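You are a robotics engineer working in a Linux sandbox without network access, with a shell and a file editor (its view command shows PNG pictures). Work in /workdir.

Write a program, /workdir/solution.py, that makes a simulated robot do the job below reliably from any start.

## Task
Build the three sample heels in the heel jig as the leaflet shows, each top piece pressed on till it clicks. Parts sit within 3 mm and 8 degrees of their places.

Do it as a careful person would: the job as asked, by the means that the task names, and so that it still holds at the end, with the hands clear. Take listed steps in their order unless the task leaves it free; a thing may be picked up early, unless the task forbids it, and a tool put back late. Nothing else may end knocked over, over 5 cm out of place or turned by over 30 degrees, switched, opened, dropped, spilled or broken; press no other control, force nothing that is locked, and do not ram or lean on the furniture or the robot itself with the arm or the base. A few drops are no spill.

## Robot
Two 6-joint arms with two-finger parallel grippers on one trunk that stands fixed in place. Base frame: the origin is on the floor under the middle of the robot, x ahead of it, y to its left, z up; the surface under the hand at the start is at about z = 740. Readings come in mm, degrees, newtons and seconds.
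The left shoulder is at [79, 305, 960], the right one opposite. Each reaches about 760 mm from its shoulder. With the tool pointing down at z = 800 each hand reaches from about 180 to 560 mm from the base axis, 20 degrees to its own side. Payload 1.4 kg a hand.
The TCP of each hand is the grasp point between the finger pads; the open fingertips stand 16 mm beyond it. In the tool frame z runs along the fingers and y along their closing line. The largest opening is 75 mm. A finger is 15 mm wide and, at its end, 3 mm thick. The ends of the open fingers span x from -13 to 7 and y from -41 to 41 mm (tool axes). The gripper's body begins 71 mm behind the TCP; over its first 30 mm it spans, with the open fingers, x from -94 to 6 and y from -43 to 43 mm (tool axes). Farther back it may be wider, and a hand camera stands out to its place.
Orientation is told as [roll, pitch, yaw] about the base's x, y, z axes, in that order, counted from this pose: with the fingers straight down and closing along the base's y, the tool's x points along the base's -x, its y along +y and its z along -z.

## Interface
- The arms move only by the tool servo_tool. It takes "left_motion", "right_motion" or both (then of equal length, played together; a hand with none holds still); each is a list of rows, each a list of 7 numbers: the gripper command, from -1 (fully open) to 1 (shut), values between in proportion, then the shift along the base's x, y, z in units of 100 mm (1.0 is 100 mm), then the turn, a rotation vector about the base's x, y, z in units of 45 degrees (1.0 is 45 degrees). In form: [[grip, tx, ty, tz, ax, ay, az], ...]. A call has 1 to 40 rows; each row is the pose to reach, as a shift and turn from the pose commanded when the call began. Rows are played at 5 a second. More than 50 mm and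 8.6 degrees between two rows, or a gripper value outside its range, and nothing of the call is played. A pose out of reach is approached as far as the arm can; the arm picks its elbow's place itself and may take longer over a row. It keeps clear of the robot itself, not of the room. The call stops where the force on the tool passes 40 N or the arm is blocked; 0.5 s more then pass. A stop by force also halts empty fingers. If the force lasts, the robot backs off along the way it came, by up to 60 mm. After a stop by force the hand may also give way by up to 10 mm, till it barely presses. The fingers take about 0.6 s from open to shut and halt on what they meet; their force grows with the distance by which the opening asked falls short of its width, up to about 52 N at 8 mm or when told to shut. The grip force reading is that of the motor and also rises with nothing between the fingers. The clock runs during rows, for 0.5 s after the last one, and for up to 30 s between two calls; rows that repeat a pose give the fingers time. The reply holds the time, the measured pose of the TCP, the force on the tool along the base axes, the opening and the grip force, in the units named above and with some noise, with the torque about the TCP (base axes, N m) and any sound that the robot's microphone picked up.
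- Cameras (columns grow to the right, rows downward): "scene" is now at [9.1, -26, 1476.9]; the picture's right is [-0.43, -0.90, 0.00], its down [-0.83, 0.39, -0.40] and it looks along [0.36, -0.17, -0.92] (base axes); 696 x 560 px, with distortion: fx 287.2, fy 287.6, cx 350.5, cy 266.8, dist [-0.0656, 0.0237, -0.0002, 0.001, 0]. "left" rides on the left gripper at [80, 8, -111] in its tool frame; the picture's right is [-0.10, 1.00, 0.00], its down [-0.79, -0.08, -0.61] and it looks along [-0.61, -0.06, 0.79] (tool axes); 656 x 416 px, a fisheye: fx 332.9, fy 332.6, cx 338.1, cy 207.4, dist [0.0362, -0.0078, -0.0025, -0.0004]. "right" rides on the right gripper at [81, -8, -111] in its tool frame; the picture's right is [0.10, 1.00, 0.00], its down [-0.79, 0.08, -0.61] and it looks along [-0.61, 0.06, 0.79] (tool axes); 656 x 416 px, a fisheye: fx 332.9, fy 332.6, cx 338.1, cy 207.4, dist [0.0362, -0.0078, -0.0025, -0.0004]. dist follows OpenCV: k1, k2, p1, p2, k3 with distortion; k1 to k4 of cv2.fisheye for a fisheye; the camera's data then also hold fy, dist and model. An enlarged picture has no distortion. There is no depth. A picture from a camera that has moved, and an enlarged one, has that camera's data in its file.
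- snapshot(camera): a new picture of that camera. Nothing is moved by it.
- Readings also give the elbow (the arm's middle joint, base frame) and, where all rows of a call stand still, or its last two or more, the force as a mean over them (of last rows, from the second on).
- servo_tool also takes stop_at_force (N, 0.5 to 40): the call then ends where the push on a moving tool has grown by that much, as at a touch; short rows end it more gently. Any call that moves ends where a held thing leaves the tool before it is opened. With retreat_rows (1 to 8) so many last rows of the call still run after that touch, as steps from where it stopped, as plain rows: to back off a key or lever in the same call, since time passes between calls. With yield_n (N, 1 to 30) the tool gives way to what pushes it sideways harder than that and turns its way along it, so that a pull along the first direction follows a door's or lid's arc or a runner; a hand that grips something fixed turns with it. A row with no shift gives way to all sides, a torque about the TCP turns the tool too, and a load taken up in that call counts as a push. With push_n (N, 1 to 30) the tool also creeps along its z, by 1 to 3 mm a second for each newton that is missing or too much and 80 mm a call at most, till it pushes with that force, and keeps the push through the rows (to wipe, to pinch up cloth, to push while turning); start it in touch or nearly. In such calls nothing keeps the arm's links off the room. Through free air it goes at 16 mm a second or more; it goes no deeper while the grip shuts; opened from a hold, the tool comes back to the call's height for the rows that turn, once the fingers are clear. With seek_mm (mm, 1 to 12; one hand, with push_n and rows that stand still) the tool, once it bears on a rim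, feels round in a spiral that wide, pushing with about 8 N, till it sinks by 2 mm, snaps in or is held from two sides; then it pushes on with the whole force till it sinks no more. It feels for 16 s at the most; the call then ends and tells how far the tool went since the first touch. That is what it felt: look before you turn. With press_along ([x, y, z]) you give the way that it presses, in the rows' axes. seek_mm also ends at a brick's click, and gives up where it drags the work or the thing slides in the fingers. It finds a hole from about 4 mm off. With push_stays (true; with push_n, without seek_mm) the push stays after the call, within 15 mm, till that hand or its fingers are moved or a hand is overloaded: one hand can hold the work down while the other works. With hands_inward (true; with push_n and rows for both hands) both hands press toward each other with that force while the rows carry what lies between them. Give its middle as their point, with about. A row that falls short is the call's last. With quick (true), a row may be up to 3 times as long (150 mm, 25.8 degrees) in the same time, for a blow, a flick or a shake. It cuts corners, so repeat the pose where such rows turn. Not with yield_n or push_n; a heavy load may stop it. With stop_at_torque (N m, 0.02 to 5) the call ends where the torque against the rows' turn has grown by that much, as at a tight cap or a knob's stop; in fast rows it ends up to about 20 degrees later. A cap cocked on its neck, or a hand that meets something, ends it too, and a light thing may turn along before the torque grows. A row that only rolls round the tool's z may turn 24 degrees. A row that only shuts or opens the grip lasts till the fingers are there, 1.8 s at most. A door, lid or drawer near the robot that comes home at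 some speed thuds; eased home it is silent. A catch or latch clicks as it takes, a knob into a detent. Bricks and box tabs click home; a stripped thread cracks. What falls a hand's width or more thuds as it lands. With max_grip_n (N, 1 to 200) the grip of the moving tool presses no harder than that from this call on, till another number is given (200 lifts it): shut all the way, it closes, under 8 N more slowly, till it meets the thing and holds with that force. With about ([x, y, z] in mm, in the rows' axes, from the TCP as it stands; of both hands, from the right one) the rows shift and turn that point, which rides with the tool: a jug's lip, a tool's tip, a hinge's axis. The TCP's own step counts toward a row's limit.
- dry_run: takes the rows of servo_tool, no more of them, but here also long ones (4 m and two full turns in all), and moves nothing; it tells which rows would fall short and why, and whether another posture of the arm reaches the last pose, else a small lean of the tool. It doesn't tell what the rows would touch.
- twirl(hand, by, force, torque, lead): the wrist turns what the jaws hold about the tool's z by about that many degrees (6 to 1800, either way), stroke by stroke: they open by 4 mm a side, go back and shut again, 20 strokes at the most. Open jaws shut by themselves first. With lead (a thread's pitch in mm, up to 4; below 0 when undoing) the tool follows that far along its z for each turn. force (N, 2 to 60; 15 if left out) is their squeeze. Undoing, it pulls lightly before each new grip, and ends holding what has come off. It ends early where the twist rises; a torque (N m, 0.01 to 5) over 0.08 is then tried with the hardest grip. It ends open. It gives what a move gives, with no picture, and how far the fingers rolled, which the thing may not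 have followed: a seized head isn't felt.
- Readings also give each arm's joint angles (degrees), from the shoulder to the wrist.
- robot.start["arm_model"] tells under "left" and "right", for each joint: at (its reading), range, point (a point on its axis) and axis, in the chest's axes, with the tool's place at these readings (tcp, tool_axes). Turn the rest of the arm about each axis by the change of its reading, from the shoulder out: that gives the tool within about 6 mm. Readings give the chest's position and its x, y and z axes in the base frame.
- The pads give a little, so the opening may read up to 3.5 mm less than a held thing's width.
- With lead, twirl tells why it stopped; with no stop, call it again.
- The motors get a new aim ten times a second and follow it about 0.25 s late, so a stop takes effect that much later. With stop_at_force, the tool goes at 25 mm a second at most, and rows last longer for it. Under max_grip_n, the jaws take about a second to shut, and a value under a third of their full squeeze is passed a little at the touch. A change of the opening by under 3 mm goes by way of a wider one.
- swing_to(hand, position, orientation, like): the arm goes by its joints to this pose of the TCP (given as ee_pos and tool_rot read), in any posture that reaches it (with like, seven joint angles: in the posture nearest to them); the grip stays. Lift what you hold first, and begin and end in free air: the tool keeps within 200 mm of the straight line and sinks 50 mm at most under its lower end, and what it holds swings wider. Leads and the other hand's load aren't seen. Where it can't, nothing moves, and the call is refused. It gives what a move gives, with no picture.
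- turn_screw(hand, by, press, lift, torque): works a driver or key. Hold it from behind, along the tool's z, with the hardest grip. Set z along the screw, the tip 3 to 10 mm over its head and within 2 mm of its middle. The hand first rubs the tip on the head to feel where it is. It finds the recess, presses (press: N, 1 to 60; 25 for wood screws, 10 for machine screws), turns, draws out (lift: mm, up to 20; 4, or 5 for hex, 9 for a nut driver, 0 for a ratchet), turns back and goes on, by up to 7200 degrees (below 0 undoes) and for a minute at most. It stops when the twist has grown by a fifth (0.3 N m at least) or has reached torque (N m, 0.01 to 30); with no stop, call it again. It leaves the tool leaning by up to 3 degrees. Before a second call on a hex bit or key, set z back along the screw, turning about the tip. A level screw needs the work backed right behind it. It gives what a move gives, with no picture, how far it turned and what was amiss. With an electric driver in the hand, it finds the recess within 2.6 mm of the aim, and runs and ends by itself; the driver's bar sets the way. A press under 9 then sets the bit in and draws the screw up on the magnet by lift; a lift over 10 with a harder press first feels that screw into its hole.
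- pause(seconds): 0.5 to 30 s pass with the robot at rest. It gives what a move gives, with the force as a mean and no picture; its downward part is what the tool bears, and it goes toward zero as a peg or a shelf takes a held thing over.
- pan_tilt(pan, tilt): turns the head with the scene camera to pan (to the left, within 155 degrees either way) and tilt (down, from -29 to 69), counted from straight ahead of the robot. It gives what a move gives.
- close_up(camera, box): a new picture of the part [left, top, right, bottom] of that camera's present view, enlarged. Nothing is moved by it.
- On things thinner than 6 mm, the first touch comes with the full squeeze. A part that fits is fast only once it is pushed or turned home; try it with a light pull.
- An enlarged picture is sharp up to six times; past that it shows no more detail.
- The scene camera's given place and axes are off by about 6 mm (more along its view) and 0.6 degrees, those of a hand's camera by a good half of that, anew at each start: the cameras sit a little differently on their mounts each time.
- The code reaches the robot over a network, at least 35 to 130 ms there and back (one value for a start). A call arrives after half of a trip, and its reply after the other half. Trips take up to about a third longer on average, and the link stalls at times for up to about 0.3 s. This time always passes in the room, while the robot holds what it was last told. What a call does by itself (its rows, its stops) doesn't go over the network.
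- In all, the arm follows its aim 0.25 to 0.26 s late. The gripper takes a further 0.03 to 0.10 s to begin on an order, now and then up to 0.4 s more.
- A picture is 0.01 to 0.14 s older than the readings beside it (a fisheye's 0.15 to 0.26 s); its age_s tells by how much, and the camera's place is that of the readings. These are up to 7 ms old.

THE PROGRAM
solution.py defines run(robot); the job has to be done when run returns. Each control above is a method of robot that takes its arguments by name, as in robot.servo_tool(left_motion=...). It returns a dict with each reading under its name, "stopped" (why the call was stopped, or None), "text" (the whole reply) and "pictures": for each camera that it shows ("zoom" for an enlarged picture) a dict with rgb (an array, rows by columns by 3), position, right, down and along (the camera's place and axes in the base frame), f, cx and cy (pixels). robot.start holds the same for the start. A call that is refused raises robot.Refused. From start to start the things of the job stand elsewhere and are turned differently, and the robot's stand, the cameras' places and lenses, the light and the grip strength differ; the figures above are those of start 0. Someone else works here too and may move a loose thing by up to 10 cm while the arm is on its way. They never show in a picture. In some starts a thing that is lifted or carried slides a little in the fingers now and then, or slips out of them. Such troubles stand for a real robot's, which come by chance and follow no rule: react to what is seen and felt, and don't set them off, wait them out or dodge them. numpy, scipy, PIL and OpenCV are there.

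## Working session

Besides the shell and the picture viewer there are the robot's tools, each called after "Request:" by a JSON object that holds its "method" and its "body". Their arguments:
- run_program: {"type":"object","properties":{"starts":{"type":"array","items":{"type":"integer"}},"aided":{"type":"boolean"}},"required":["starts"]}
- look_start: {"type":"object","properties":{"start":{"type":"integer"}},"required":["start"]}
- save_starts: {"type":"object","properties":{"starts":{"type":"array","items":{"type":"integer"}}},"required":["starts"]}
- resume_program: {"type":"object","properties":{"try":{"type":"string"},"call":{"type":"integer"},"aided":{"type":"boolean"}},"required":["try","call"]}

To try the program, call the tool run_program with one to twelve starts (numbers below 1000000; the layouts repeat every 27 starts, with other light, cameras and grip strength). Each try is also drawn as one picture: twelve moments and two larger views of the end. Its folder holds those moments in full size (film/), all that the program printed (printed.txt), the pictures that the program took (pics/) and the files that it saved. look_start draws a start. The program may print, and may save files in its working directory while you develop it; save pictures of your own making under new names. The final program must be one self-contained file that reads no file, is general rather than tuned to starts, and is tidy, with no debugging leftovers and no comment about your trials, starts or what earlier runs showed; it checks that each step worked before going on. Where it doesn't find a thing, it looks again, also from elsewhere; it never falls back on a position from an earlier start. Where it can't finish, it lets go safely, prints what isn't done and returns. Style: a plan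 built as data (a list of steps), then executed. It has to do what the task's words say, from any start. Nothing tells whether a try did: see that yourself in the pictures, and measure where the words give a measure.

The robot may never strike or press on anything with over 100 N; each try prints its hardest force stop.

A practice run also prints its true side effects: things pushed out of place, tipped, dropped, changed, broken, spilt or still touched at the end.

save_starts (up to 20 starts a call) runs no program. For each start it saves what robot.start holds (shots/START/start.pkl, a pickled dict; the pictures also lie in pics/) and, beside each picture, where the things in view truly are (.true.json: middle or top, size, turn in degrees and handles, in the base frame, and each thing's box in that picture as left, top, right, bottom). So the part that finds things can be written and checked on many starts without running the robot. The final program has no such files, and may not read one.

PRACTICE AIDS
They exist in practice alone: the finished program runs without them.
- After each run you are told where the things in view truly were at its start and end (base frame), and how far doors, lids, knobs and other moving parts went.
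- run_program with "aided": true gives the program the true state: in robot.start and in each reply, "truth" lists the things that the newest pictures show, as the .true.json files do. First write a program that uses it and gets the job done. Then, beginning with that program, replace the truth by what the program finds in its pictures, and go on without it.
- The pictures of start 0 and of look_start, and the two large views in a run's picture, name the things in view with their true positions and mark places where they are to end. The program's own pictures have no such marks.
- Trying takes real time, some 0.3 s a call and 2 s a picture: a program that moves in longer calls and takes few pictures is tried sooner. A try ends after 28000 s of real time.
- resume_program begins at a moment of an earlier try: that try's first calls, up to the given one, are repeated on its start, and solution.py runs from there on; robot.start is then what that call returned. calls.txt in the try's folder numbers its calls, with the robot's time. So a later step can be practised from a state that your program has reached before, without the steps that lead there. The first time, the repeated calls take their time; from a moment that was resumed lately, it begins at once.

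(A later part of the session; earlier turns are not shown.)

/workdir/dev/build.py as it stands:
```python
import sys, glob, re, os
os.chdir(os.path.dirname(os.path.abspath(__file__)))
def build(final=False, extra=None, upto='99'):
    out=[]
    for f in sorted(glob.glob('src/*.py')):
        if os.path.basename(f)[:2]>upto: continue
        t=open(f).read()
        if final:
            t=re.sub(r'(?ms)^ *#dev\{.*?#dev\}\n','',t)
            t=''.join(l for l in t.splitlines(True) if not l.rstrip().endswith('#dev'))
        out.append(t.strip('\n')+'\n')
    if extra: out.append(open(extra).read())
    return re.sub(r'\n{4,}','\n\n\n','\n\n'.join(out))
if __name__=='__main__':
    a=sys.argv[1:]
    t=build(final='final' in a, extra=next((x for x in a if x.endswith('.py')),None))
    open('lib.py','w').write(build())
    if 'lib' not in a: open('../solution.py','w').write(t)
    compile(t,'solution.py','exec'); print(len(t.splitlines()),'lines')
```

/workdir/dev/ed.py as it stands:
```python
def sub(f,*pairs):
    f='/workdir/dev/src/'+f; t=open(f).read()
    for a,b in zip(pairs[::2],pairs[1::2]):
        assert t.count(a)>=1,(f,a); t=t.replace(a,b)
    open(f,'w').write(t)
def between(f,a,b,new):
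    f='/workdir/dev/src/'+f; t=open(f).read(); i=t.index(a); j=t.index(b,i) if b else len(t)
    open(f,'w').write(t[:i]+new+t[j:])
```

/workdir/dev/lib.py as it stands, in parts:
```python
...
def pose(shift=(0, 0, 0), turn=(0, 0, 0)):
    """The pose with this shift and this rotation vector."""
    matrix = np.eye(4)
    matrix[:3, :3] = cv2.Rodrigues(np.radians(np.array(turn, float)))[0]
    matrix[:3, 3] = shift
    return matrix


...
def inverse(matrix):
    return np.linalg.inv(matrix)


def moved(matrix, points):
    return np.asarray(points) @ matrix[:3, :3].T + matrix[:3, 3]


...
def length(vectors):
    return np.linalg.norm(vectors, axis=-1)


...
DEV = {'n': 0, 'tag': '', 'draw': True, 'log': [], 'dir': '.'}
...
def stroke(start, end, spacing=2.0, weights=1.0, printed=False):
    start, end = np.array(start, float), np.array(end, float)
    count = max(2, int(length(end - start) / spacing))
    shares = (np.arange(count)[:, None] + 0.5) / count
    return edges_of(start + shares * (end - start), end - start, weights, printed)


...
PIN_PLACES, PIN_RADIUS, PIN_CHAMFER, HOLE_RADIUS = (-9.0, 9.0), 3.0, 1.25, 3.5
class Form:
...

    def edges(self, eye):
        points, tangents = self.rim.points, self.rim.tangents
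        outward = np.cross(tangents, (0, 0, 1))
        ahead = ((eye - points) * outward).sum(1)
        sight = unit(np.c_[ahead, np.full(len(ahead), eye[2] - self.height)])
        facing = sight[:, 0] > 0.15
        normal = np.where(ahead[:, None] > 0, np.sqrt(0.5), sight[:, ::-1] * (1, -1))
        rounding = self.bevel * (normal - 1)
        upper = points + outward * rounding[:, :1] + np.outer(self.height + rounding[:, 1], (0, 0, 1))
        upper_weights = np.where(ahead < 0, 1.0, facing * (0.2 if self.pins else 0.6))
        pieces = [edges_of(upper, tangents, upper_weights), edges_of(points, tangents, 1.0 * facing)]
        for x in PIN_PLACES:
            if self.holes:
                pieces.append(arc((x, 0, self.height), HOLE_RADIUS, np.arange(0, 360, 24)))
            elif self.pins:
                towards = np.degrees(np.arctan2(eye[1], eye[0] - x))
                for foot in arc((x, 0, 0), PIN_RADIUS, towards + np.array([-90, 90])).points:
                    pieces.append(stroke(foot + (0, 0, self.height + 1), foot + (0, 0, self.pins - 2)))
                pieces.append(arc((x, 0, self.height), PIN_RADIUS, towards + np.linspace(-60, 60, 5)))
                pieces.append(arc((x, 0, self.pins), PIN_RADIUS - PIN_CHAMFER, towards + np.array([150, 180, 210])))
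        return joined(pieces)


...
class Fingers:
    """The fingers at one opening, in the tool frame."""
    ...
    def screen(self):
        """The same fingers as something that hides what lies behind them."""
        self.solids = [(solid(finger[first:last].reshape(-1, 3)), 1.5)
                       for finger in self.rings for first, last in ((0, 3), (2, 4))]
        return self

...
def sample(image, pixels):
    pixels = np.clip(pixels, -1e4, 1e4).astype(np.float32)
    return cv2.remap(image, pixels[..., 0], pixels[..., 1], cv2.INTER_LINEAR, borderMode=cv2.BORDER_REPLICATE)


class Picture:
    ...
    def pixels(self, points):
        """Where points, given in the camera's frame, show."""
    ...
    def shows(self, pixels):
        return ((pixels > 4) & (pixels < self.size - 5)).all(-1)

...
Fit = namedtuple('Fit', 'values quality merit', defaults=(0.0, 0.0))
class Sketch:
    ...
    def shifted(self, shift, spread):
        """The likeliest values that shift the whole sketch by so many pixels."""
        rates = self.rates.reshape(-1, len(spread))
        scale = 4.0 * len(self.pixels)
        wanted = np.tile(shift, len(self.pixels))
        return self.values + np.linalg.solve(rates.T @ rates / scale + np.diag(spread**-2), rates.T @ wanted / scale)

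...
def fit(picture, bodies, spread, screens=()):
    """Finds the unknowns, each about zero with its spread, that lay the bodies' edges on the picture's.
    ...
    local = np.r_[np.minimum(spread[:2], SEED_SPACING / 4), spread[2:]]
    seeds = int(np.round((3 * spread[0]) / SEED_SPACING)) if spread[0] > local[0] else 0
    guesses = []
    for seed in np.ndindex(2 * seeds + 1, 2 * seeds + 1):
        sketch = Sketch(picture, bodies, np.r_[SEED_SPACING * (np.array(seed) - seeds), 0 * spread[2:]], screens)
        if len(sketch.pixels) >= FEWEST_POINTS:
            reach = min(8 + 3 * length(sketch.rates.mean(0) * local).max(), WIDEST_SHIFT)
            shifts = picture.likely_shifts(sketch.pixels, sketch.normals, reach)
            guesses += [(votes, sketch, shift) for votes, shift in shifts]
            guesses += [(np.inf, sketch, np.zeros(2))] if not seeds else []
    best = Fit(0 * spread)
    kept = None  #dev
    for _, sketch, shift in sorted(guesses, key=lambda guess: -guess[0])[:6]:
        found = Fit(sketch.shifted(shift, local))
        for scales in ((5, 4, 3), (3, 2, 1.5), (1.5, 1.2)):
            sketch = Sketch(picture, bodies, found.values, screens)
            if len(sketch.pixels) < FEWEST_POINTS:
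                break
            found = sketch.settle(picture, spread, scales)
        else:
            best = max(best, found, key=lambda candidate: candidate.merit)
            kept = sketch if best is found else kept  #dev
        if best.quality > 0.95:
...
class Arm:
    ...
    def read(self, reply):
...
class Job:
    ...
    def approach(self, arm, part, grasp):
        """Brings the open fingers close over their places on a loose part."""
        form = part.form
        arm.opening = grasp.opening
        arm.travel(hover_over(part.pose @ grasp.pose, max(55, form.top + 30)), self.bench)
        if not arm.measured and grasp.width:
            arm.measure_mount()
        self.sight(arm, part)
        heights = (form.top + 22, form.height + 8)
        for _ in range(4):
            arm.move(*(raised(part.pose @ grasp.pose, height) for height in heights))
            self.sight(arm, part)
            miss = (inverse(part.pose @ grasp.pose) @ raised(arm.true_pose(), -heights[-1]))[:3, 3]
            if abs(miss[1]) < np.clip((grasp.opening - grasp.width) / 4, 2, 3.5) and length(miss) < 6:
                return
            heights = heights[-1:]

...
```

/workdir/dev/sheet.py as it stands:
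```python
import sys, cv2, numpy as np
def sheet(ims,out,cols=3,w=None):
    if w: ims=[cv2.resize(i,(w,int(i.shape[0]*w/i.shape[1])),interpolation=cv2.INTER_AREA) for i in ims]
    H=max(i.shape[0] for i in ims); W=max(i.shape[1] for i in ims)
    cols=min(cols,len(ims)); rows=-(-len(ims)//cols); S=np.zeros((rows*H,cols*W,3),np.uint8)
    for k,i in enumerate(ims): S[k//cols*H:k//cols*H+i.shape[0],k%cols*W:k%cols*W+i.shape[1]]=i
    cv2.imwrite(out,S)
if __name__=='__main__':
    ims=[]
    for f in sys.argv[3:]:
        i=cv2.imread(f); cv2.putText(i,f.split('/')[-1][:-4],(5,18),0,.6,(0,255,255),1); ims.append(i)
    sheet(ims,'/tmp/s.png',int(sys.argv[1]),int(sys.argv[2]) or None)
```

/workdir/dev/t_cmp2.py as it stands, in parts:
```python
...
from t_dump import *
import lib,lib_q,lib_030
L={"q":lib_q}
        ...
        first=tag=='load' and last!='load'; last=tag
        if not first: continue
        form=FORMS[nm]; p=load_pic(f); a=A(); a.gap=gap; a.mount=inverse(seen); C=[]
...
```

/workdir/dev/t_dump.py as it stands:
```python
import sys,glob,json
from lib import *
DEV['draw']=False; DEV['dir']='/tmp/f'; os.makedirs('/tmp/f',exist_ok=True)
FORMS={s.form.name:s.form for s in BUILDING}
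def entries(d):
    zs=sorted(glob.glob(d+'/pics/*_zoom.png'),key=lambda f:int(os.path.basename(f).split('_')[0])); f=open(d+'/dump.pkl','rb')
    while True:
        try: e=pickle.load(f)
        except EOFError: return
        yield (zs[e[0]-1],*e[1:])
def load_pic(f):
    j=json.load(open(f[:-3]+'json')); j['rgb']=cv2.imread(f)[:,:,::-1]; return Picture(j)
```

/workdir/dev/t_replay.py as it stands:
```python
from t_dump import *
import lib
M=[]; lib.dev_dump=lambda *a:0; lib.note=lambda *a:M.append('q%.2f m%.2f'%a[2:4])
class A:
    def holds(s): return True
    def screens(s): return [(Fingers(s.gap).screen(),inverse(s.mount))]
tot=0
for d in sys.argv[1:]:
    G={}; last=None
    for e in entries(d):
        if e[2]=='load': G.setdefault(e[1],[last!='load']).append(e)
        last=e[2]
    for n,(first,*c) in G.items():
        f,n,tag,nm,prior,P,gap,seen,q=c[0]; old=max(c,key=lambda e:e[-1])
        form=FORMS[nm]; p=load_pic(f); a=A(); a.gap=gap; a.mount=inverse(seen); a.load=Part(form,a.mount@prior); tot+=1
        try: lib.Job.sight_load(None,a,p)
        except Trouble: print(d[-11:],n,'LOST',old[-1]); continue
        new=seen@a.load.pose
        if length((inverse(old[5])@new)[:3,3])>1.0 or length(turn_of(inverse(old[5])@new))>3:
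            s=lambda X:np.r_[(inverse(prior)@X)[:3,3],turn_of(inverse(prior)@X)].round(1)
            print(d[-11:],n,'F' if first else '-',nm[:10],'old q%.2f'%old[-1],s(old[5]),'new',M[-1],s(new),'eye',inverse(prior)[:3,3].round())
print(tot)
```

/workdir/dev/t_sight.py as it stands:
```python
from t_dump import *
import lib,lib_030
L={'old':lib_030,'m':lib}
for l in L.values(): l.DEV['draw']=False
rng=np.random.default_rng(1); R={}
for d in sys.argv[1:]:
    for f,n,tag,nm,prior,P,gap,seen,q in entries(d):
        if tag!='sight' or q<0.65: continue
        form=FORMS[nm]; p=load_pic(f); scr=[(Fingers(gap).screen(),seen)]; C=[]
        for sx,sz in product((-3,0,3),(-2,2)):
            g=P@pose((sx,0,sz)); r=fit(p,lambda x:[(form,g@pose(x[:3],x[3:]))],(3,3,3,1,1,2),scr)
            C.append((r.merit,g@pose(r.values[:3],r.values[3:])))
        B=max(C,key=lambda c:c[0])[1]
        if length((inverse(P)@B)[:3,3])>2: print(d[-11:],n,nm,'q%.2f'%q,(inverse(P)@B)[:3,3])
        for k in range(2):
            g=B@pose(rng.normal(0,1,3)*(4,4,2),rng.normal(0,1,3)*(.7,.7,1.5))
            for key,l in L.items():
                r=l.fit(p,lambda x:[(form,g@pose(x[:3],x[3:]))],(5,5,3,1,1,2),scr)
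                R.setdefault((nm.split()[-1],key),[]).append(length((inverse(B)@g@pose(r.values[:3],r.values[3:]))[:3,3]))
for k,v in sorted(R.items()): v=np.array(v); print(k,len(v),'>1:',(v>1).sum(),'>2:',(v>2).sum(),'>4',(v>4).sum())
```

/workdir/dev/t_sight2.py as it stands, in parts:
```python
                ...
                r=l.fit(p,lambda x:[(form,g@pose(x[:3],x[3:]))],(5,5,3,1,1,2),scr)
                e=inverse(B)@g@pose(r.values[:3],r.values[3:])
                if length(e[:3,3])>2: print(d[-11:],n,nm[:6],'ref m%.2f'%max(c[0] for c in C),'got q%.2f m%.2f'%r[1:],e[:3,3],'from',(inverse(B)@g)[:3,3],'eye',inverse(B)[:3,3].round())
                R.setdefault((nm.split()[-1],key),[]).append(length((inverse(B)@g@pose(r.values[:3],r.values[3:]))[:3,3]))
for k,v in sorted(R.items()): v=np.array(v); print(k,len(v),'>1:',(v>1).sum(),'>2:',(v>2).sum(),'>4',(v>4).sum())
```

View /tmp/s.png

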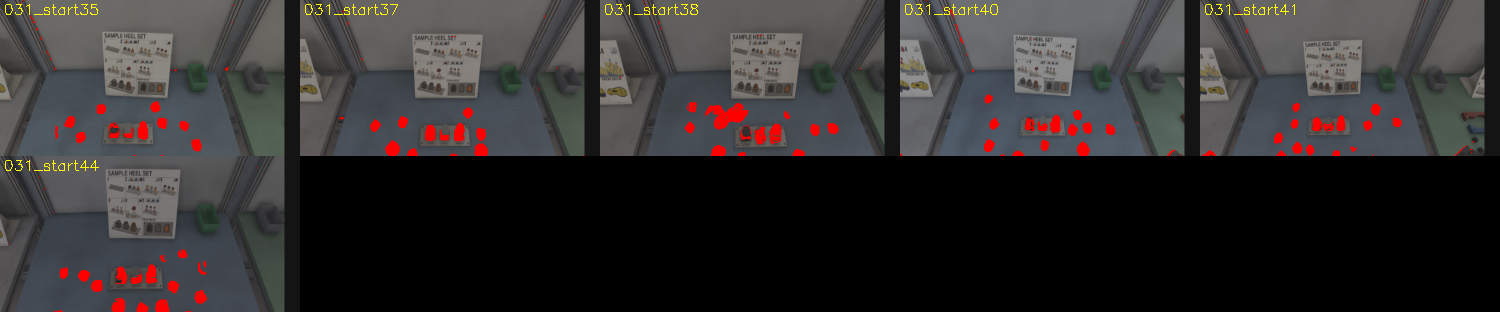

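```bash
cd /workdir/dev; f(){ grep -E "^\[($2)\]" ../runs/$1/notes.txt | grep -vE "  stack" | cut -c1-${3:-150}; echo; }; f 031_start44 "2[0-3]" 190; grep -E "part large lift" ../runs/031_start44/notes.txt | head -9; echo; f 031_start44 "15[6-7]" | grep -v "  move"; grep "part grey top" ../runs/031_start44/notes.txt; f 031_start40 "149|150" | grep -v "  move"; grep "part black top" ../runs/031_start40/notes.txt;  grep -E "part middling" ../runs/031_start35/notes.txt; grep -E "part small" ../runs/031_start38/notes.txt
```

```text
[20] part black top piece [ 482.34 -199.72] 57.78 0.90
[20] part middling lift [488.02 221.52] 95.41 0.90
[20] part middling lift [344.34 414.32] -177.44 0.89
[20] part middling lift [ 432.47 -342.31] 111.15 0.89
[20] part tiny lift [331.73 190.62] -123.34 0.86
[20] part large lift [538.24 304.8 ] 68.68 0.86
[20] part small lift [ 658.98 -278.42] 104.53 0.85
[20] part small lift [554.31 427.09] -167.85 0.84
[20] part orange top piece [ 344.6  -258.94] 89.39 0.82
[20] part high heel seat [ 384.76 -132.64] 97.55 0.78
[20] part low heel seat [386.64  97.06] -25.78 0.78
[20] part grey top piece [ 642.67 -159.95] -152.11 0.78
[20] part large lift [638.2  -81.34] 61.07 0.74
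[20] part large lift [376.42 -26.27] 150.75 0.70
[20] part medium heel seat [ 584.91 -392.19] 168.77 0.59
[20] == STEP  fetch None large lift right 0.00 45.00 [638.2  -81.34] [370. 285.] 46.10 t 101.30
[20]   move [ 0.24  1.62 -0.94] [-0.31  0.43  0.19] F [0.8 0.4 1. ] sur [-0.2  -0.6   1.21 -1.15  0.17  0.13] dq [ 80.91  55.58 -41.47 -47.82  31.78 -30.9 ]
[21] sight large lift [-2.99 -4.25  5.02  0.5   0.19  0.01  0.  ] 1.00 0.88
[21]   move [-4.44 -1.98 -5.31] [ 0.05  1.22 -0.26] F [-5.2 -1.3  1.7] sur [ 0.14 -0.09 -0.68 -0.2  -0.23 -0.38] dq [ 2.78 10.07 -8.47 -3.65 -1.9   2.6 ]
[22] sight large lift [ 0.91 -1.07 -0.3  -0.17  0.32 -0.03 -0.09] 0.97 0.80
[22]   move [ 2.38 -1.45  0.39] [ 0.05 -0.23 -0.25] F [-2.2 -1.1 -1.2] sur [ 0.18 -0.21  0.4   0.07  0.06  0.  ] dq [ 0.24 -0.2  -0.3  -0.93 -0.15  0.  ]
[23] sight large lift [-0.87  0.23 -2.67  0.04  0.2   0.01  0.02] 0.97 0.80
[23]   move [3.85 0.04 3.05] [ 0.05 -0.75 -0.2 ] F [-1.1 -0.7  1.3] sur [ 0.   -0.04  0.    0.28  0.23 -0.  ] dq [ 0.    1.66  0.   -1.57  0.66  0.  ]
[23]   move [ 2.31 -0.55  1.43] [-0.07 -0.47 -0.22] F [-0.7 -0.2  0.8] sur [ 0.    0.    0.    0.25  0.26 -0.  ] dq [0.   0.16 0.   0.83 0.37 0.  ]
[23]   move [-0.51 -0.73 -1.26] [-0.26  0.15 -0.2 ] F [-6.2 -2.2  0.8] sur [-0.   -0.03 -0.   -0.07  0.3  -0.  ] dq [0.   0.09 0.   0.42 0.42 0.  ]
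[23]  DOWN [-0.51 -0.79 -1.3 ]
[23]   grip 0 14 33.80 0.10
[23]   grip 68.39 200 68.40 0.10
[23] !! TROUBLE the fingers did not close on the large lift
[23]   move [ 2.75 -0.69  4.26] [-0.78 -0.13  0.28] F [ 2.2 -2.1  1.3] sur [-0.67  0.47  0.62 -0.34  0.23 -0.37] dq [-82.65 -68.62  52.54  50.76 -31.94  29.08]

[9] part large lift [538.21 304.79] 68.66 0.86
[9] part large lift [686.73 -69.19] 61.08 0.74
[9] part large lift [376.41 -26.27] 150.74 0.71
[20] part large lift [538.24 304.8 ] 68.68 0.86
[20] part large lift [638.2  -81.34] 61.07 0.74
[20] part large lift [376.42 -26.27] 150.75 0.70
[29] part large lift [538.23 304.79] 68.68 0.86
[29] part large lift [680.18  -2.87] 53.98 0.83
[29] part large lift [376.35 -26.27] 150.78 0.74

[156] sight grey top piece [16.91 34.56  8.75 -4.66 -0.38 -0.43  3.25] 0.82 0.57
[157] sight grey top piece [-3.5   1.59 -1.2  -0.23  0.08 -0.09  0.38] 0.39 0.28
[157] !! TROUBLE the grey top piece is not where it was

[9] part grey top piece [ 642.58 -159.9 ] -151.81 0.77
[20] part grey top piece [ 642.67 -159.95] -152.11 0.78
[29] part grey top piece [ 642.69 -160.01] -152.33 0.75
[37] part grey top piece [ 642.71 -159.97] -151.88 0.75
[159] part grey top piece [370.84  37.24] -104.54 0.91
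[149] pocket HIGH [ 0.23 -0.55 -0.71  0.06  0.28 -0.1   0.11 -0.07 -0.97 -0.46] 0.89 0.78
[149]  CHECK [ 0.21  0.01 -0.15 -0.02 -0.23 -0.02] 0.91 0.78
[149] == STEP  cap LOW black top piece right 180.00 25.00 [ 581.2  -278.19] [340. 135.] 30.10 t 898.70
[150] sight black top piece [ 0.46 47.3   7.4   2.14 -0.54  0.65  0.12] 0.26 0.12
[150] !! TROUBLE the black top piece is not where it was

[9] part black top piece [ 581.2  -278.19] -156.17 0.82
[21] part black top piece [ 581.18 -278.19] -156.15 0.82
[112] part black top piece [ 581.2  -278.19] -156.17 0.82
[152] part black top piece [ 558.29 -338.46] -171.23 0.80
[9] part middling lift [307.01 173.32] 155.96 0.91
[9] part middling lift [608.76 239.04] -92.66 0.90
[9] part middling lift [ 522.97 -155.9 ] 72.36 0.90
[77] part middling lift [357.81 246.56] 156.62 0.91
[77] part middling lift [608.74 239.03] -92.69 0.90
[77] part middling lift [ 522.98 -155.9 ] 72.33 0.90
[9] part small lift [500.56 284.38] -123.85 0.80
[9] part small lift [ 260.42 -286.86] -99.13 0.75
[108] part small lift [432.12 274.37] -125.81 0.83
```

```bash
cd /workdir/dev; grep -E "^\[15[2-9]\]|^\[16[01]\]" ../runs/031_start44/notes.txt | grep -vE "  stack|  move|  press" | cut -c1-150; python3 sheet.py 2 600 ../runs/031_start44/fit156.jpg ../runs/031_start44/fit157.jpg ../runs/031_start44/fit023.jpg
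```

```text
[152] load [-0.02  0.01  0.03 -0.02  0.06  0.18] 0.98 0.81 gap 43.90
[152] pocket LOW [ 0.65 -0.7   0.32 -0.05  0.05  0.02 -0.13 -0.05 -0.52 -0.41] 0.92 0.79
[152]  IN 0 [-0.69 -0.08 -2.1 ] [-1.04  0.35  0.94] wish [0. 0.]
[152]  IN 0 [-0.69 -0.08 -2.1 ] [-1.04  0.35  0.94] wish [0. 0.]
[152]   TEXT ['heard: snap'] 'snap'
[152]   grip 57.90 200 58.00 0.00
[152] == STEP  cap MEDIUM grey top piece right 180.00 30.00 [ 642.71 -159.97] [370.  45.] 31.92 t 928.40
[153] sight grey top piece [ 2.26  2.93  0.03  0.24  0.36  0.19 -0.15] 0.90 0.62
[154] sight grey top piece [ 0.33 -3.    0.35  0.08  0.21 -0.04 -0.18] 0.87 0.58
[154]  DOWN [0.86 0.59 0.52]
[154]   grip 0 14 40.70 14.20
[154]   grip 0 200 40.30 52.40
[155] load [ 0.83 -0.1   0.63 -0.2  -0.23  0.22] 0.97 0.71 gap 40.30
[155]  PUT [368.14  43.6  741.09] 5 0.50
[155]   grip 54.30 200 54.40 0.00
[155] == STEP  cap MEDIUM grey top piece left 0.00 30.00 [368.14  43.6 ] False 3.00 t 865.00
[156] sight grey top piece [16.91 34.56  8.75 -4.66 -0.38 -0.43  3.25] 0.82 0.57
[157] sight grey top piece [-3.5   1.59 -1.2  -0.23  0.08 -0.09  0.38] 0.39 0.28
[157] !! TROUBLE the grey top piece is not where it was
[159] part grey top piece [370.84  37.24] -104.54 0.91
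[159] part orange top piece [ 344.51 -258.9 ] 89.40 0.82
[159] == STEP  cap MEDIUM grey top piece left 0.00 40.00 [370.84  37.24] False 8.70 t 977.70
[160] sight grey top piece [ 6.22 -0.3   0.42  0.93 -1.12  0.32 -0.2 ] 0.95 0.62
[161] sight grey top piece [-0.18 -0.36 -0.57  0.11 -0.32  0.01 -0.05] 0.98 0.70
[161]  DOWN [ 1.18 -0.41  0.06]
[161]   grip 0 14 40.70 14.90
[161]   grip 0 200 40.30 52.60
```

View /tmp/s.png

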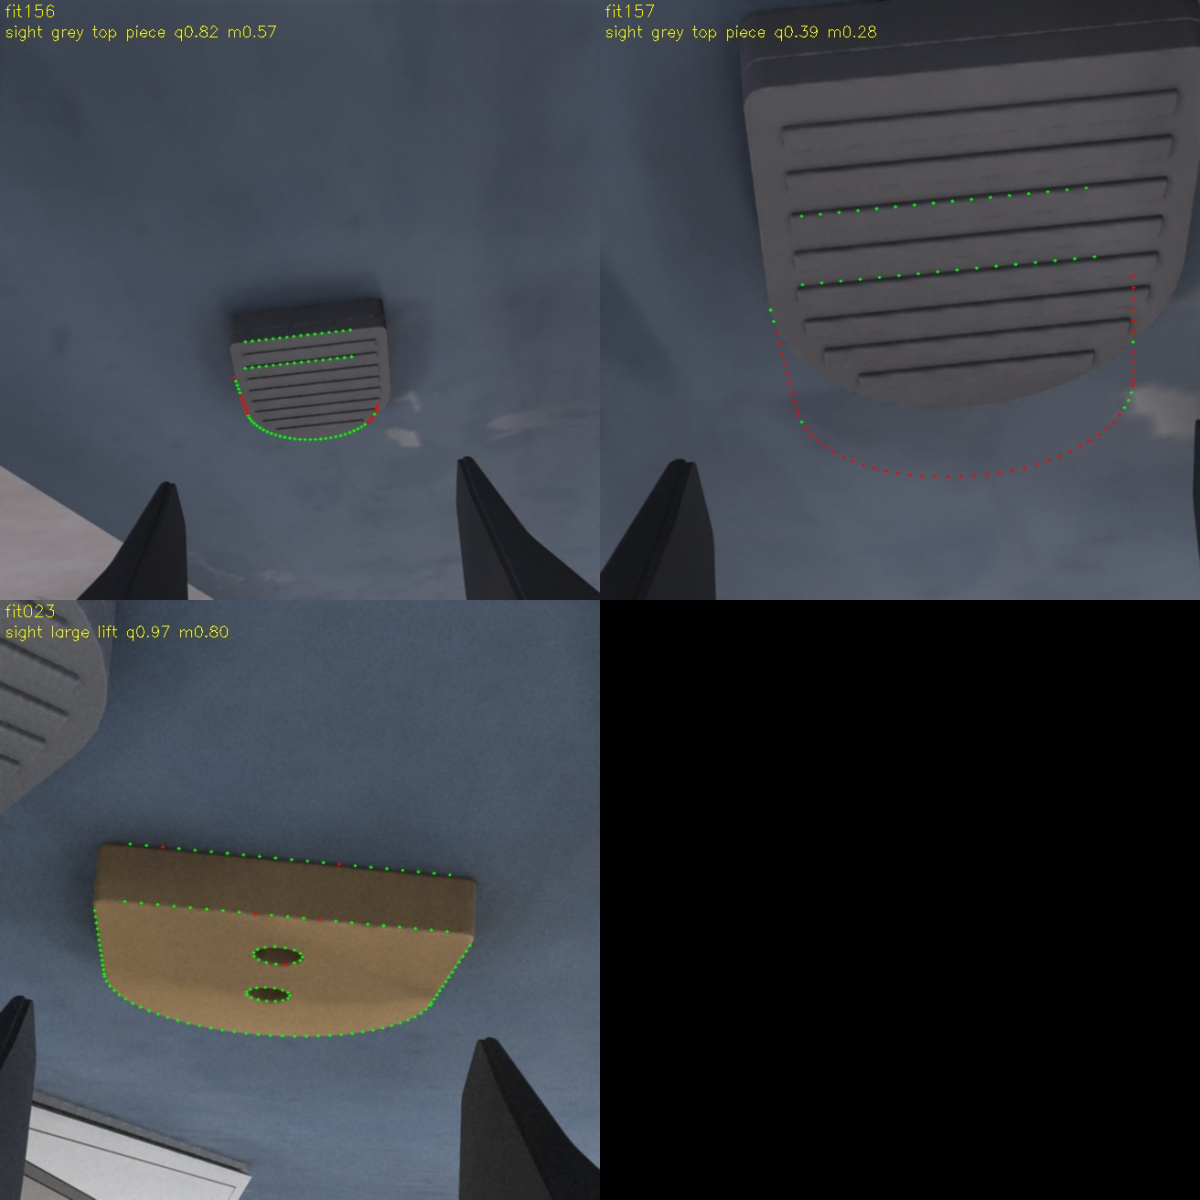

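```bash
cd /workdir/dev; cat > x_ribs.py <<'E'
# where the dark rib lines lie on the top pieces, by side of view
from t_dump import *
acc={}
for d in sorted(glob.glob('../runs/03[01]_start*')):
    for f,n,tag,nm,prior,P,gap,seen,q in entries(d):
        if 'top' not in nm or q<0.97: continue
        form=FORMS[nm]; eye=inverse(P)[:3,3]
        if abs(eye[1])>40 or length(eye)>210: continue
        p=load_pic(f); xs=np.arange(-22,26,0.1); ys=np.linspace(-7,7,15)
        X,Y=np.meshgrid(xs,ys); px=p.pixels(moved(P,np.dstack([X,Y,0*X+form.height])))
        if not p.shows(px).all(): continue
        g=np.log(sample(p.image,px).mean(2).mean(0)+5); g-=np.convolve(np.pad(g,25,'edge'),np.ones(51)/51,'valid')
        el=np.degrees(np.arctan2(eye[2]-form.height,abs(eye[0])))
        acc.setdefault((nm[:5],'front' if eye[0]>0 else 'back','low' if el<38 else 'high'),[]).append(g)
for k,v in sorted(acc.items()):
    g=np.mean(v,0); s=np.gradient(g)*10
    lo=[i for i in range(8,len(g)-8) if g[i]==g[i-8:i+9].min() and g[i]<-0.02]
    print(k,len(v),'dark',' '.join('%.1f(%.2f)'%(xs[i],-g[i]) for i in lo))
E
python3 x_ribs.py
sed 's/key=lambda guess: -guess\[0\])\[:6\]/key=lambda guess: -guess[0])[:16]/' lib.py > lib_q.py; diff lib.py lib_q.py | head
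python3 - <<'E'
t=open('t_sight.py').read()
t=t.replace("if tag!='sight' or q<0.65: continue","if tag!='sight' or q<0.9 or 'top' not in nm: continue").replace("import lib,lib_030","import lib,lib_q").replace("L={'old':lib_030,'m':lib}","L={'now':lib,'new':lib_q}").replace("range(2)","range(4)")
t=t.replace("g=B@pose(rng.normal(0,1,3)*(4,4,2),rng.normal(0,1,3)*(.7,.7,1.5))","far=k>=2; g=B@pose(rng.normal(0,1,3)*((12,12,5) if far else (4,4,2)),rng.normal(0,1,3)*(.7,.7,1.5))")
t=t.replace("r=l.fit(p,lambda x:[(form,g@pose(x[:3],x[3:]))],(5,5,3,1,1,2),scr)","lf={s.form.name:s.form for s in l.BUILDING}[nm]; r=l.fit(p,lambda x:[(lf,g@pose(x[:3],x[3:]))],(15,15,6,2,2,4) if far else (5,5,3,1,1,2),scr)")
t=t.replace("R.setdefault((nm.split()[-1],key),[]).append(length(","R.setdefault(('far' if far else 'near',key),[]).append(99 if r.quality<0.65 else length(")
t=t.replace("'>4',(v>4).sum())","'>4 accepted',((v>4)&(v<99)).sum(),'rejected',(v==99).sum())")
t=t.replace("        for k in range(4):","        if length(inverse(B)[:3,3])<185: continue\n        for k in range(4):")
open('t_sight3.py','w').write(t)
E
time (python3 t_sight3.py ../runs/030_start* ../runs/031_start* > /tmp/a.txt 2>&1 & python3 t_sight3.py ../runs/028_start* ../runs/027_start* > /tmp/b.txt 2>&1; wait); paste <(grep -v start /tmp/a.txt) <(grep -v start /tmp/b.txt)
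```

```text
('black', 'back', 'high') 44 dark -16.9(0.20) -11.9(0.21) -6.9(0.19) -1.9(0.16) 3.1(0.14) 8.1(0.16) 13.1(0.19) 18.2(0.22)
('black', 'back', 'low') 16 dark -16.7(0.16) -11.7(0.17) -6.7(0.16) -1.6(0.16) 3.4(0.18) 8.4(0.21) 13.5(0.25) 18.5(0.28)
('black', 'front', 'high') 12 dark -21.2(0.24) -15.1(0.33) -10.1(0.29) -5.1(0.26) 0.0(0.23) 5.0(0.23) 10.0(0.23) 15.0(0.24) 20.0(0.22)
('grey ', 'back', 'high') 31 dark -16.9(0.18) -11.9(0.20) -6.9(0.17) -3.8(0.04) -2.0(0.14) 3.1(0.15) 8.1(0.19) 13.1(0.24) 18.2(0.29) 24.6(0.06)
('grey ', 'back', 'low') 23 dark -16.7(0.11) -11.6(0.15) -6.6(0.16) -1.5(0.18) 3.5(0.23) 8.5(0.29) 13.6(0.36) 18.6(0.38) 24.5(0.06)
('grey ', 'front', 'high') 4 dark -20.6(0.11) -15.1(0.42) -10.1(0.36) -5.1(0.31) -0.1(0.27) 4.9(0.23) 9.9(0.22) 14.9(0.24) 19.9(0.21)
('grey ', 'front', 'low') 1 dark -20.6(0.08) -15.4(0.59) -10.4(0.54) -5.4(0.41) -0.4(0.38) 4.6(0.34) 9.7(0.31) 14.6(0.32) 19.7(0.22) 24.6(0.02)
('orang', 'back', 'high') 47 dark -20.9(0.08) -16.9(0.15) -11.8(0.18) -6.9(0.17) -3.7(0.02) -1.9(0.15) 3.1(0.16) 8.1(0.18) 13.1(0.21) 22.2(0.06)
('orang', 'back', 'low') 30 dark -16.8(0.10) -11.8(0.13) -6.8(0.12) -1.7(0.14) 3.3(0.17) 8.4(0.24) 13.4(0.33) 22.2(0.04)
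('orang', 'front', 'high') 8 dark -15.0(0.37) -10.0(0.34) -5.0(0.31) 0.0(0.28) 5.0(0.28) 9.9(0.29) 14.9(0.27) 24.1(0.14)
('orang', 'front', 'low') 2 dark -15.3(0.32) -10.3(0.32) -5.3(0.31) -0.3(0.31) 4.7(0.30) 9.7(0.28) 14.7(0.21) 24.3(0.06)
478c478
<     for _, sketch, shift in sorted(guesses, key=lambda guess: -guess[0])[:6]:
---
>     for _, sketch, shift in sorted(guesses, key=lambda guess: -guess[0])[:16]:
('far', 'new') 114 >1: 5 >2: 3 >4 accepted 3 rejected 0	('far', 'new') 110 >1: 3 >2: 3 >4 accepted 2 rejected 0
('far', 'now') 114 >1: 6 >2: 0 >4 accepted 0 rejected 0	('far', 'now') 110 >1: 3 >2: 3 >4 accepted 2 rejected 0
('near', 'new') 114 >1: 1 >2: 0 >4 accepted 0 rejected 0	('near', 'new') 110 >1: 0 >2: 0 >4 accepted 0 rejected 0
('near', 'now') 114 >1: 1 >2: 0 >4 accepted 0 rejected 0	('near', 'now') 110 >1: 0 >2: 0 >4 accepted 0 rejected 0
real	0m52.398s
user	1m38.529s
sys	0m2.451s
```

```bash
cd /workdir/dev; cp -r src src_031; cp lib.py lib_031.py; python3 - <<'E'
from ed import *
sub('20_models.py',"""        for x in PIN_PLACES:
            if self.holes:""","""        if not self.pins and not self.holes and length(eye) < 350:
            pieces += [self.rib(x, eye) for x in np.arange(-16, self.hub + self.radius - 6, 5)]
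        for x in PIN_PLACES:
            if self.holes:""",
"""    def edges(self, eye):
        points, tangents = self.rim.points""","""    def rib(self, x, eye):
        \"\"\"The foot of a top piece's rib, on the side that is turned to the eye and shows dark.\"\"\"
        slant = (eye[0] - x) / max(eye[2] - self.height, 1)
        side = np.copysign(1, slant)
        return stroke((x + 1.25 * side, -9 * side, self.height), (x + 1.25 * side, 9 * side, self.height), 4.0,
                      0.7 * (0.4 < abs(slant) < 2.5), True)

    def edges(self, eye):
        points, tangents = self.rim.points""")
E
python3 build.py; cp lib.py lib_q.py; cat > x_case.py <<'E'
from t_dump import *
import lib,lib_031
for run,k in (('031_start44',156),('030_start28',130),('030_start30',124),('030_start32',18),('030_start32',144)):
  for f,n,tag,nm,prior,P,gap,seen,q in entries('../runs/'+run):
    if n==k and tag=='sight':
        p=load_pic(f); scr=[(Fingers(gap).screen(),seen)]
        for l in (lib_031,lib):
            l.DEV['draw']=False; form={s.form.name:s.form for s in l.BUILDING}[nm]
            for sp in ((15,15,6,2,2,4),(6,6,3,1,1,2)):
                r=l.fit(p,lambda x:[(form,prior@pose(x[:3],x[3:]))],sp,scr); print(run,n,l.__name__,sp[0],r.values,'q%.2f m%.2f'%r[1:])
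        print('   was',(inverse(prior)@P)[:3,3],q)
E
python3 x_case.py; sed -i "s/import lib,lib_q/import lib,lib_q,lib_031/; s/L={'now':lib,'new':lib_q}/L={'now':lib_031,'new':lib}/; s/        if length(inverse(B)\[:3,3\])<185: continue//" t_sight3.py; sed -i 's/q<0.9 or/q<0.8 or/' t_sight3.py; time (python3 t_sight3.py ../runs/030_start* ../runs/031_start* > /tmp/a.txt 2>&1 & python3 t_sight3.py ../runs/028_start* ../runs/027_start* > /tmp/b.txt 2>&1; wait); grep -h start /tmp/a.txt /tmp/b.txt; paste <(grep -v start /tmp/a.txt) <(grep -v start /tmp/b.txt)
```

```text
1675 lines
031_start44 156 lib_031 15 [ 33.25  -3.42 -15.1   -1.28   3.87   0.1 ] q0.75 m0.51
031_start44 156 lib_031 6 [ 6.91 -2.43 -0.4  -0.87 -0.3   0.01] q0.93 m0.60
031_start44 156 lib 15 [ 5.36 -2.42 -1.63 -0.43  5.41 -0.12] q0.64 m0.47
031_start44 156 lib 6 [ 6.95 -2.44 -0.39 -0.99 -0.17  0.07] q0.94 m0.65
   was [ 31.56  -5.1  -13.88] 0.8209366391184573
030_start28 130 lib_031 15 [ 43.07   7.1  -12.41   0.59   5.47  -0.43] q0.88 m0.62
030_start28 130 lib_031 6 [ 2.38  5.12  1.46  0.67 -0.15 -0.3 ] q0.84 m0.50
030_start28 130 lib 15 [ 4.02  5.28  0.93  0.57  0.1  -0.57] q0.97 m0.66
030_start28 130 lib 6 [ 4.03  5.28  0.92  0.5   0.1  -0.51] q0.98 m0.67
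   was [ 43.64   7.19 -12.66] 0.8777173913043478
030_start30 124 lib_031 15 [ 0.71 -0.6  -0.78 -0.53 -0.28  0.42] q0.81 m0.48
030_start30 124 lib_031 6 [ 0.71 -0.6  -0.79 -0.46 -0.3   0.4 ] q0.81 m0.48
030_start30 124 lib 15 [ 0.93 -0.58 -0.82 -0.16  0.19  0.3 ] q0.88 m0.57
030_start30 124 lib 6 [ 0.93 -0.58 -0.81 -0.13  0.19  0.29] q0.88 m0.57
   was [ 0.71 -0.59 -0.79] 0.8226950354609929
030_start32 18 lib_031 15 [-0.07  0.02 -0.18 -0.24 -0.06 -0.17] q0.98 m0.60
030_start32 18 lib_031 6 [-0.07  0.02 -0.18 -0.23 -0.06 -0.16] q0.98 m0.60
030_start32 18 lib 15 [-0.15  0.01 -0.1  -0.26  0.   -0.18] q0.96 m0.62
030_start32 18 lib 6 [-0.15  0.01 -0.1  -0.24  0.   -0.18] q0.96 m0.62
   was [-0.07  0.02 -0.18] 0.9881796690307328
030_start32 144 lib_031 15 [ 0.81 -0.4  -0.42  0.16 -0.23 -0.2 ] q0.86 m0.55
030_start32 144 lib_031 6 [ 0.84 -0.4  -0.41  0.12 -0.15 -0.16] q0.86 m0.56
030_start32 144 lib 15 [ 0.87 -0.4  -0.33 -0.05  0.11  0.14] q0.92 m0.63
030_start32 144 lib 6 [ 0.87 -0.4  -0.32 -0.04  0.1   0.13] q0.92 m0.63
   was [ 0.8  -0.4  -0.36] 0.839243498817967
030_start28 130 grey top piece q0.88 [ 5.75  1.18 -3.37]
('far', 'new') 248 >1: 39 >2: 38 >4 accepted 14 rejected 19	('far', 'new') 256 >1: 31 >2: 29 >4 accepted 5 rejected 21
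('far', 'now') 248 >1: 56 >2: 46 >4 accepted 30 rejected 12	('far', 'now') 256 >1: 44 >2: 37 >4 accepted 19 rejected 11
('near', 'new') 248 >1: 19 >2: 18 >4 accepted 4 rejected 9	('near', 'new') 256 >1: 16 >2: 16 >4 accepted 2 rejected 11
('near', 'now') 248 >1: 20 >2: 15 >4 accepted 9 rejected 2	('near', 'now') 256 >1: 15 >2: 15 >4 accepted 7 rejected 6
real	1m37.677s
user	3m8.542s
sys	0m2.110s
```

```bash
cd /workdir/dev; python3 - <<'E'
t=open('lib.py').read()
a="""            guesses += [(votes, sketch, shift) for votes, shift in shifts]
            guesses += [(np.inf, sketch, np.zeros(2))] if not seeds else []
"""
loop="""    for _, sketch, shift in sorted(guesses, key=lambda guess: -guess[0])[:6]:
        found = Fit(sketch.shifted(shift, local))
"""
assert a in t and loop in t
# A: distinct starts only, 10 of them
A=t.replace(loop,"""    starts = []
    for _, sketch, shift in sorted(guesses, key=lambda guess: -guess[0]):
        values = sketch.shifted(shift, local)
        if len(starts) < NN and all(length((values - other)[:2]) > 2 for other in starts): starts.append(values)
    for values in starts:
        found = Fit(values)
""")
open('lib_a.py','w').write(A.replace('NN','10'))
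open('lib_b.py','w').write(A.replace('NN','20'))
open('lib_c.py','w').write(t.replace('[:6]:\n        found = Fit(sketch','[:14]:\n        found = Fit(sketch'))
E
cat > t_sight4.py <<'E'
from t_dump import *
import importlib
L={k:importlib.import_module(k) for k in sys.argv[1].split(',')}
for l in L.values(): l.DEV['draw']=False
R={}; T={}
for d in sys.argv[3:]:
    for f,n,tag,nm,prior,P,gap,seen,q in entries(d):
        if tag!='sight' or q<0.8 or not any(w in nm for w in sys.argv[2].split(',')): continue
        rng=np.random.default_rng(n); form=FORMS[nm]; p=load_pic(f); scr=[(Fingers(gap).screen(),seen)]
        r=fit(p,lambda x:[(form,P@pose(x[:3],x[3:]))],(2,2,2,1,1,2),scr); B=P@pose(r.values[:3],r.values[3:])
        if r.quality<0.85: continue
        far=length(inverse(B)[:3,3])>185
        for k in range(3):
            g=B@pose(rng.normal(0,1,3)*((12,12,5) if far else (3,3,2)),rng.normal(0,1,3)*((1.5,1.5,2) if far else (.7,.7,1.5)))
            for key,l in L.items():
                lf={s.form.name:s.form for s in l.BUILDING}[nm]; t0=time.process_time()
                r=l.fit(p,lambda x:[(lf,g@pose(x[:3],x[3:]))],(15,15,6,2,2,4) if far else (2.3,2.3,2,.7,.7,2),scr)
                T[key]=T.get(key,0)+time.process_time()-t0
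                R.setdefault(('far' if far else 'near',key),[]).append(99 if r.quality<0.65 else length((inverse(B)@g@pose(r.values[:3],r.values[3:]))[:3,3]))
for k,v in sorted(R.items()): v=np.array(v); print(k,len(v),'>2:',(v>2).sum(),'>4 accepted',((v>4)&(v<99)).sum(),'rejected',(v==99).sum(),'%.0fs'%T[k[1]])
E
(python3 t_sight4.py lib_031,lib,lib_a,lib_b,lib_c top ../runs/030_start* ../runs/031_start* > /tmp/a.txt 2>&1 & python3 t_sight4.py lib_031,lib,lib_a,lib_b,lib_c top ../runs/028_start* ../runs/027_start* > /tmp/b.txt 2>&1; wait); paste /tmp/a.txt /tmp/b.txt
```

```text
('far', 'lib') 183 >2: 6 >4 accepted 6 rejected 0 26s	('far', 'lib') 177 >2: 2 >4 accepted 1 rejected 0 24s
('far', 'lib_031') 183 >2: 8 >4 accepted 7 rejected 0 20s	('far', 'lib_031') 177 >2: 2 >4 accepted 1 rejected 0 18s
('far', 'lib_a') 183 >2: 6 >4 accepted 5 rejected 0 29s	('far', 'lib_a') 177 >2: 3 >4 accepted 2 rejected 0 27s
('far', 'lib_b') 183 >2: 6 >4 accepted 5 rejected 0 31s	('far', 'lib_b') 177 >2: 3 >4 accepted 2 rejected 0 29s
('far', 'lib_c') 183 >2: 4 >4 accepted 4 rejected 0 29s	('far', 'lib_c') 177 >2: 1 >4 accepted 0 rejected 0 26s
('near', 'lib') 186 >2: 8 >4 accepted 0 rejected 5 26s	('near', 'lib') 204 >2: 0 >4 accepted 0 rejected 0 24s
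('near', 'lib_031') 186 >2: 8 >4 accepted 1 rejected 4 20s	('near', 'lib_031') 204 >2: 4 >4 accepted 1 rejected 3 18s
('near', 'lib_a') 186 >2: 52 >4 accepted 0 rejected 46 29s	('near', 'lib_a') 204 >2: 41 >4 accepted 0 rejected 40 27s
('near', 'lib_b') 186 >2: 52 >4 accepted 0 rejected 46 31s	('near', 'lib_b') 204 >2: 41 >4 accepted 0 rejected 40 29s
('near', 'lib_c') 186 >2: 8 >4 accepted 0 rejected 5 29s	('near', 'lib_c') 204 >2: 0 >4 accepted 0 rejected 0 26s
```

```bash
cd /workdir/dev; python3 - <<'E'
from ed import *
sub('30_vision.py',"key=lambda guess: -guess[0])[:6]:","key=lambda guess: -guess[0])[:14]:")
t=open('t_sight4.py').read()
t=t.replace("                T[key]=","                e=inverse(B)@g@pose(r.values[:3],r.values[3:])\n                if length(e[:3,3])>2 or r.quality<0.65: print(d[-11:],n,nm[:6],far,'ref q%.2f m%.2f'%r0[1:],'got q%.2f m%.2f'%r[1:],e[:3,3].round(1),'from',(inverse(B)@g)[:3,3].round(1),'eye',inverse(B)[:3,3].round())\n                T[key]=").replace("        if r.quality<0.85: continue","        r0=r\n        if r.quality<0.85: continue")
open('t_sight5.py','w').write(t)
E
python3 build.py; (python3 t_sight5.py lib top ../runs/030_start* ../runs/031_start* > /tmp/a.txt 2>&1 & python3 t_sight4.py lib_031,lib lift,seat ../runs/031_start3* > /tmp/b.txt 2>&1; wait); cat /tmp/a.txt /tmp/b.txt | tr -s ' '; python3 x_case.py | grep "44 156"
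```

```text
1675 lines
030_start28 130 grey t True ref q0.86 m0.62 got q0.81 m0.66 [ 26.3 8.8 -12. ] from [ 2.8 11.3 -3.7] eye [-235. -14. 85.]
030_start28 130 grey t True ref q0.86 m0.62 got q0.77 m0.58 [-29. -2.7 3.2] from [ 1.5 1.6 -5.7] eye [-235. -14. 85.]
030_start28 130 grey t True ref q0.86 m0.62 got q0.81 m0.62 [ 9.7 -4.4 -4.8] from [-21.3 -5.7 -5.9] eye [-235. -14. 85.]
030_start29 166 orange False ref q1.00 m0.82 got q0.58 m0.46 [-0.3 0. -0.6] from [-7.6 -1.5 -1.8] eye [104. -8. 127.]
030_start30 14 orange False ref q0.99 m0.79 got q0.81 m0.62 [ 0.4 3.3 -1.7] from [ 1.1 8.2 -0.2] eye [ 9. -143. 77.]
030_start30 124 grey t False ref q0.88 m0.57 got q0.78 m0.50 [-2.1 -0.7 2.4] from [-5.8 0.2 2. ] eye [-103. -8. 130.]
030_start32 17 grey t True ref q1.00 m0.72 got q0.84 m0.55 [-5.8 -1. 4.5] from [-24.3 22.3 3. ] eye [-144. -7. 125.]
030_start32 133 black False ref q1.00 m0.79 got q0.61 m0.40 [0.7 5.7 4.3] from [3.5 8.6 3.1] eye [ -3. 105. 111.]
031_start38 148 orange False ref q1.00 m0.83 got q0.49 m0.38 [-6.7 0.1 -1.9] from [-5.5 -8.3 -2.1] eye [ 99. -9. 127.]
031_start41 125 black False ref q1.00 m0.77 got q0.49 m0.33 [-1. -0.5 1.8] from [-7.5 -8.1 -0.4] eye [-99. 12. 130.]
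031_start44 149 black False ref q1.00 m0.85 got q0.74 m0.61 [ 2.6 -0. 0.1] from [3.2 2.5 1.9] eye [-142. -6. 57.]
031_start44 154 grey t False ref q0.95 m0.64 got q0.63 m0.43 [-1.8 0.5 -3.2] from [-3.6 3.6 0. ] eye [131. 7. 91.]
('far', 'lib') 183 >2: 4 >4 accepted 4 rejected 0 26s
('near', 'lib') 186 >2: 8 >4 accepted 0 rejected 5 26s
('far', 'lib') 180 >2: 0 >4 accepted 0 rejected 0 28s
('far', 'lib_031') 180 >2: 0 >4 accepted 0 rejected 0 27s
('near', 'lib') 165 >2: 3 >4 accepted 1 rejected 2 28s
('near', 'lib_031') 165 >2: 3 >4 accepted 1 rejected 2 27s
031_start44 156 lib_031 15 [ 33.25  -3.42 -15.1   -1.28   3.87   0.1 ] q0.75 m0.51
031_start44 156 lib_031 6 [ 6.91 -2.43 -0.4  -0.87 -0.3   0.01] q0.93 m0.60
031_start44 156 lib 15 [ 7.03 -2.45 -0.44 -1.16 -0.19  0.08] q0.94 m0.65
031_start44 156 lib 6 [ 6.95 -2.44 -0.39 -0.99 -0.17  0.07] q0.94 m0.65
```

```bash
cd /workdir/dev; cp lib.py lib_q.py; sed 's/        f,n,tag,nm,prior,P,gap,seen,q=c\[0\]; old=max(c,key=lambda e:e\[-1\])/&\n        if "top" not in nm: continue/' t_replay.py > t_replay2.py; sed -i 's/        if not first: continue/        if not first or "top" not in nm: continue/' t_cmp2.py; (python3 t_replay2.py ../runs/030_start* ../runs/026_start* ../runs/031_start* ../runs/028_start* ../runs/027_start* > /tmp/a.txt 2>&1 & python3 t_cmp2.py ../runs/028_start* ../runs/030_start* ../runs/031_start* > /tmp/b.txt 2>&1; wait); cat /tmp/a.txt /tmp/b.txt | tr -s ' ' | grep -v "030_start29 17[1-8]"; grep -h "load" ../runs/031_start35/notes.txt | tail -3
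```

```text
030_start29 161 F grey top p old q0.90 [ 0.8 -0.1 -0.6 1.1 5. -0.3] new q0.87 m0.62 [-1.7 -0.1 -0.2 0.8 -0.1 -0.6] eye [-96. -9. 108.]
030_start29 170 F orange top old q0.95 [ 2.7 0.3 -2.4 -0.7 4.5 -0.6] new q0.79 m0.62 [-1.1 -0.1 -0.4 -0.2 -0.1 -0.2] eye [-95. -7. 109.]
026_start12 153 - grey top p old q0.94 [-0.6 -0.1 0.6 0.3 0.6 0.2] new q0.84 m0.54 [ 0.5 0. -0.4 -0.2 -0.4 -0.2] eye [-102. -4. 110.]
/026_start8 138 - grey top p old q0.84 [-0.2 -0. 0. -0. -0. -0.1] new q1.00 m0.75 [-0.9 0.3 -3.7 0. 10.3 0.1] eye [-142. 12. 31.]
031_start40 172 F orange top old q1.00 [-0.7 0.1 -0.8 -0.4 -0.4 -0.7] new q0.92 m0.74 [-1.6 -0.1 -0. 0.1 0.2 -0.3] eye [-110. -11. 96.]
031_start41 127 - black top old q0.97 [ 0. -0. -0. 0. -0. -0.] new q0.83 m0.61 [-0.8 0.2 0.9 -0.5 0.7 -0.4] eye [-98. 10. 110.]
028_start16 135 - grey top p old q0.96 [-0.5 0. 0.6 -0.2 0.6 -0.3] new q0.90 m0.67 [ 0.2 0. -0.2 0.1 -0.2 -0. ] eye [-94. -5. 111.]
028_start31 150 - black top old q0.95 [ 6. -0.5 -2.6 0.7 3.5 0.7] new q0.83 m0.65 [-0.5 0.1 0.3 -0.5 -0.1 0.5] eye [-112. 7. 102.]
027_start15 130 - black top old q0.91 [-1.2 -0.1 0.8 0.2 0.5 0.3] new q0.74 m0.55 [-0. 0. 0. 0. -0. 0.] eye [-119. 8. 80.]
476
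031_start35 143 grey top piece ref m0.76 [-2.93 0.88 0.55] [-0.15 0.45 -0.36] | ref-prior [-3.2 0.08 0.54] [-0.54 0.76 0.4 ] q0.89 m0.74
('piece', 'plain', 'q') 178 >0.7: 7 >1.5: 1 lost 0
('piece', 'slip', 'q') 89 >0.7: 7 >1.5: 6 lost 0
[153] load [-0.    0.    0.   -0.   -0.02 -0.04] 0.95 0.85 gap 36.70
[154] load [ 0.    0.   -0.01 -0.    0.02 -0.01] 0.94 0.84 gap 36.70
[155] load [-0.06  0.01  0.04  0.01  0.03  0.01] 0.95 0.85 gap 36.70
```

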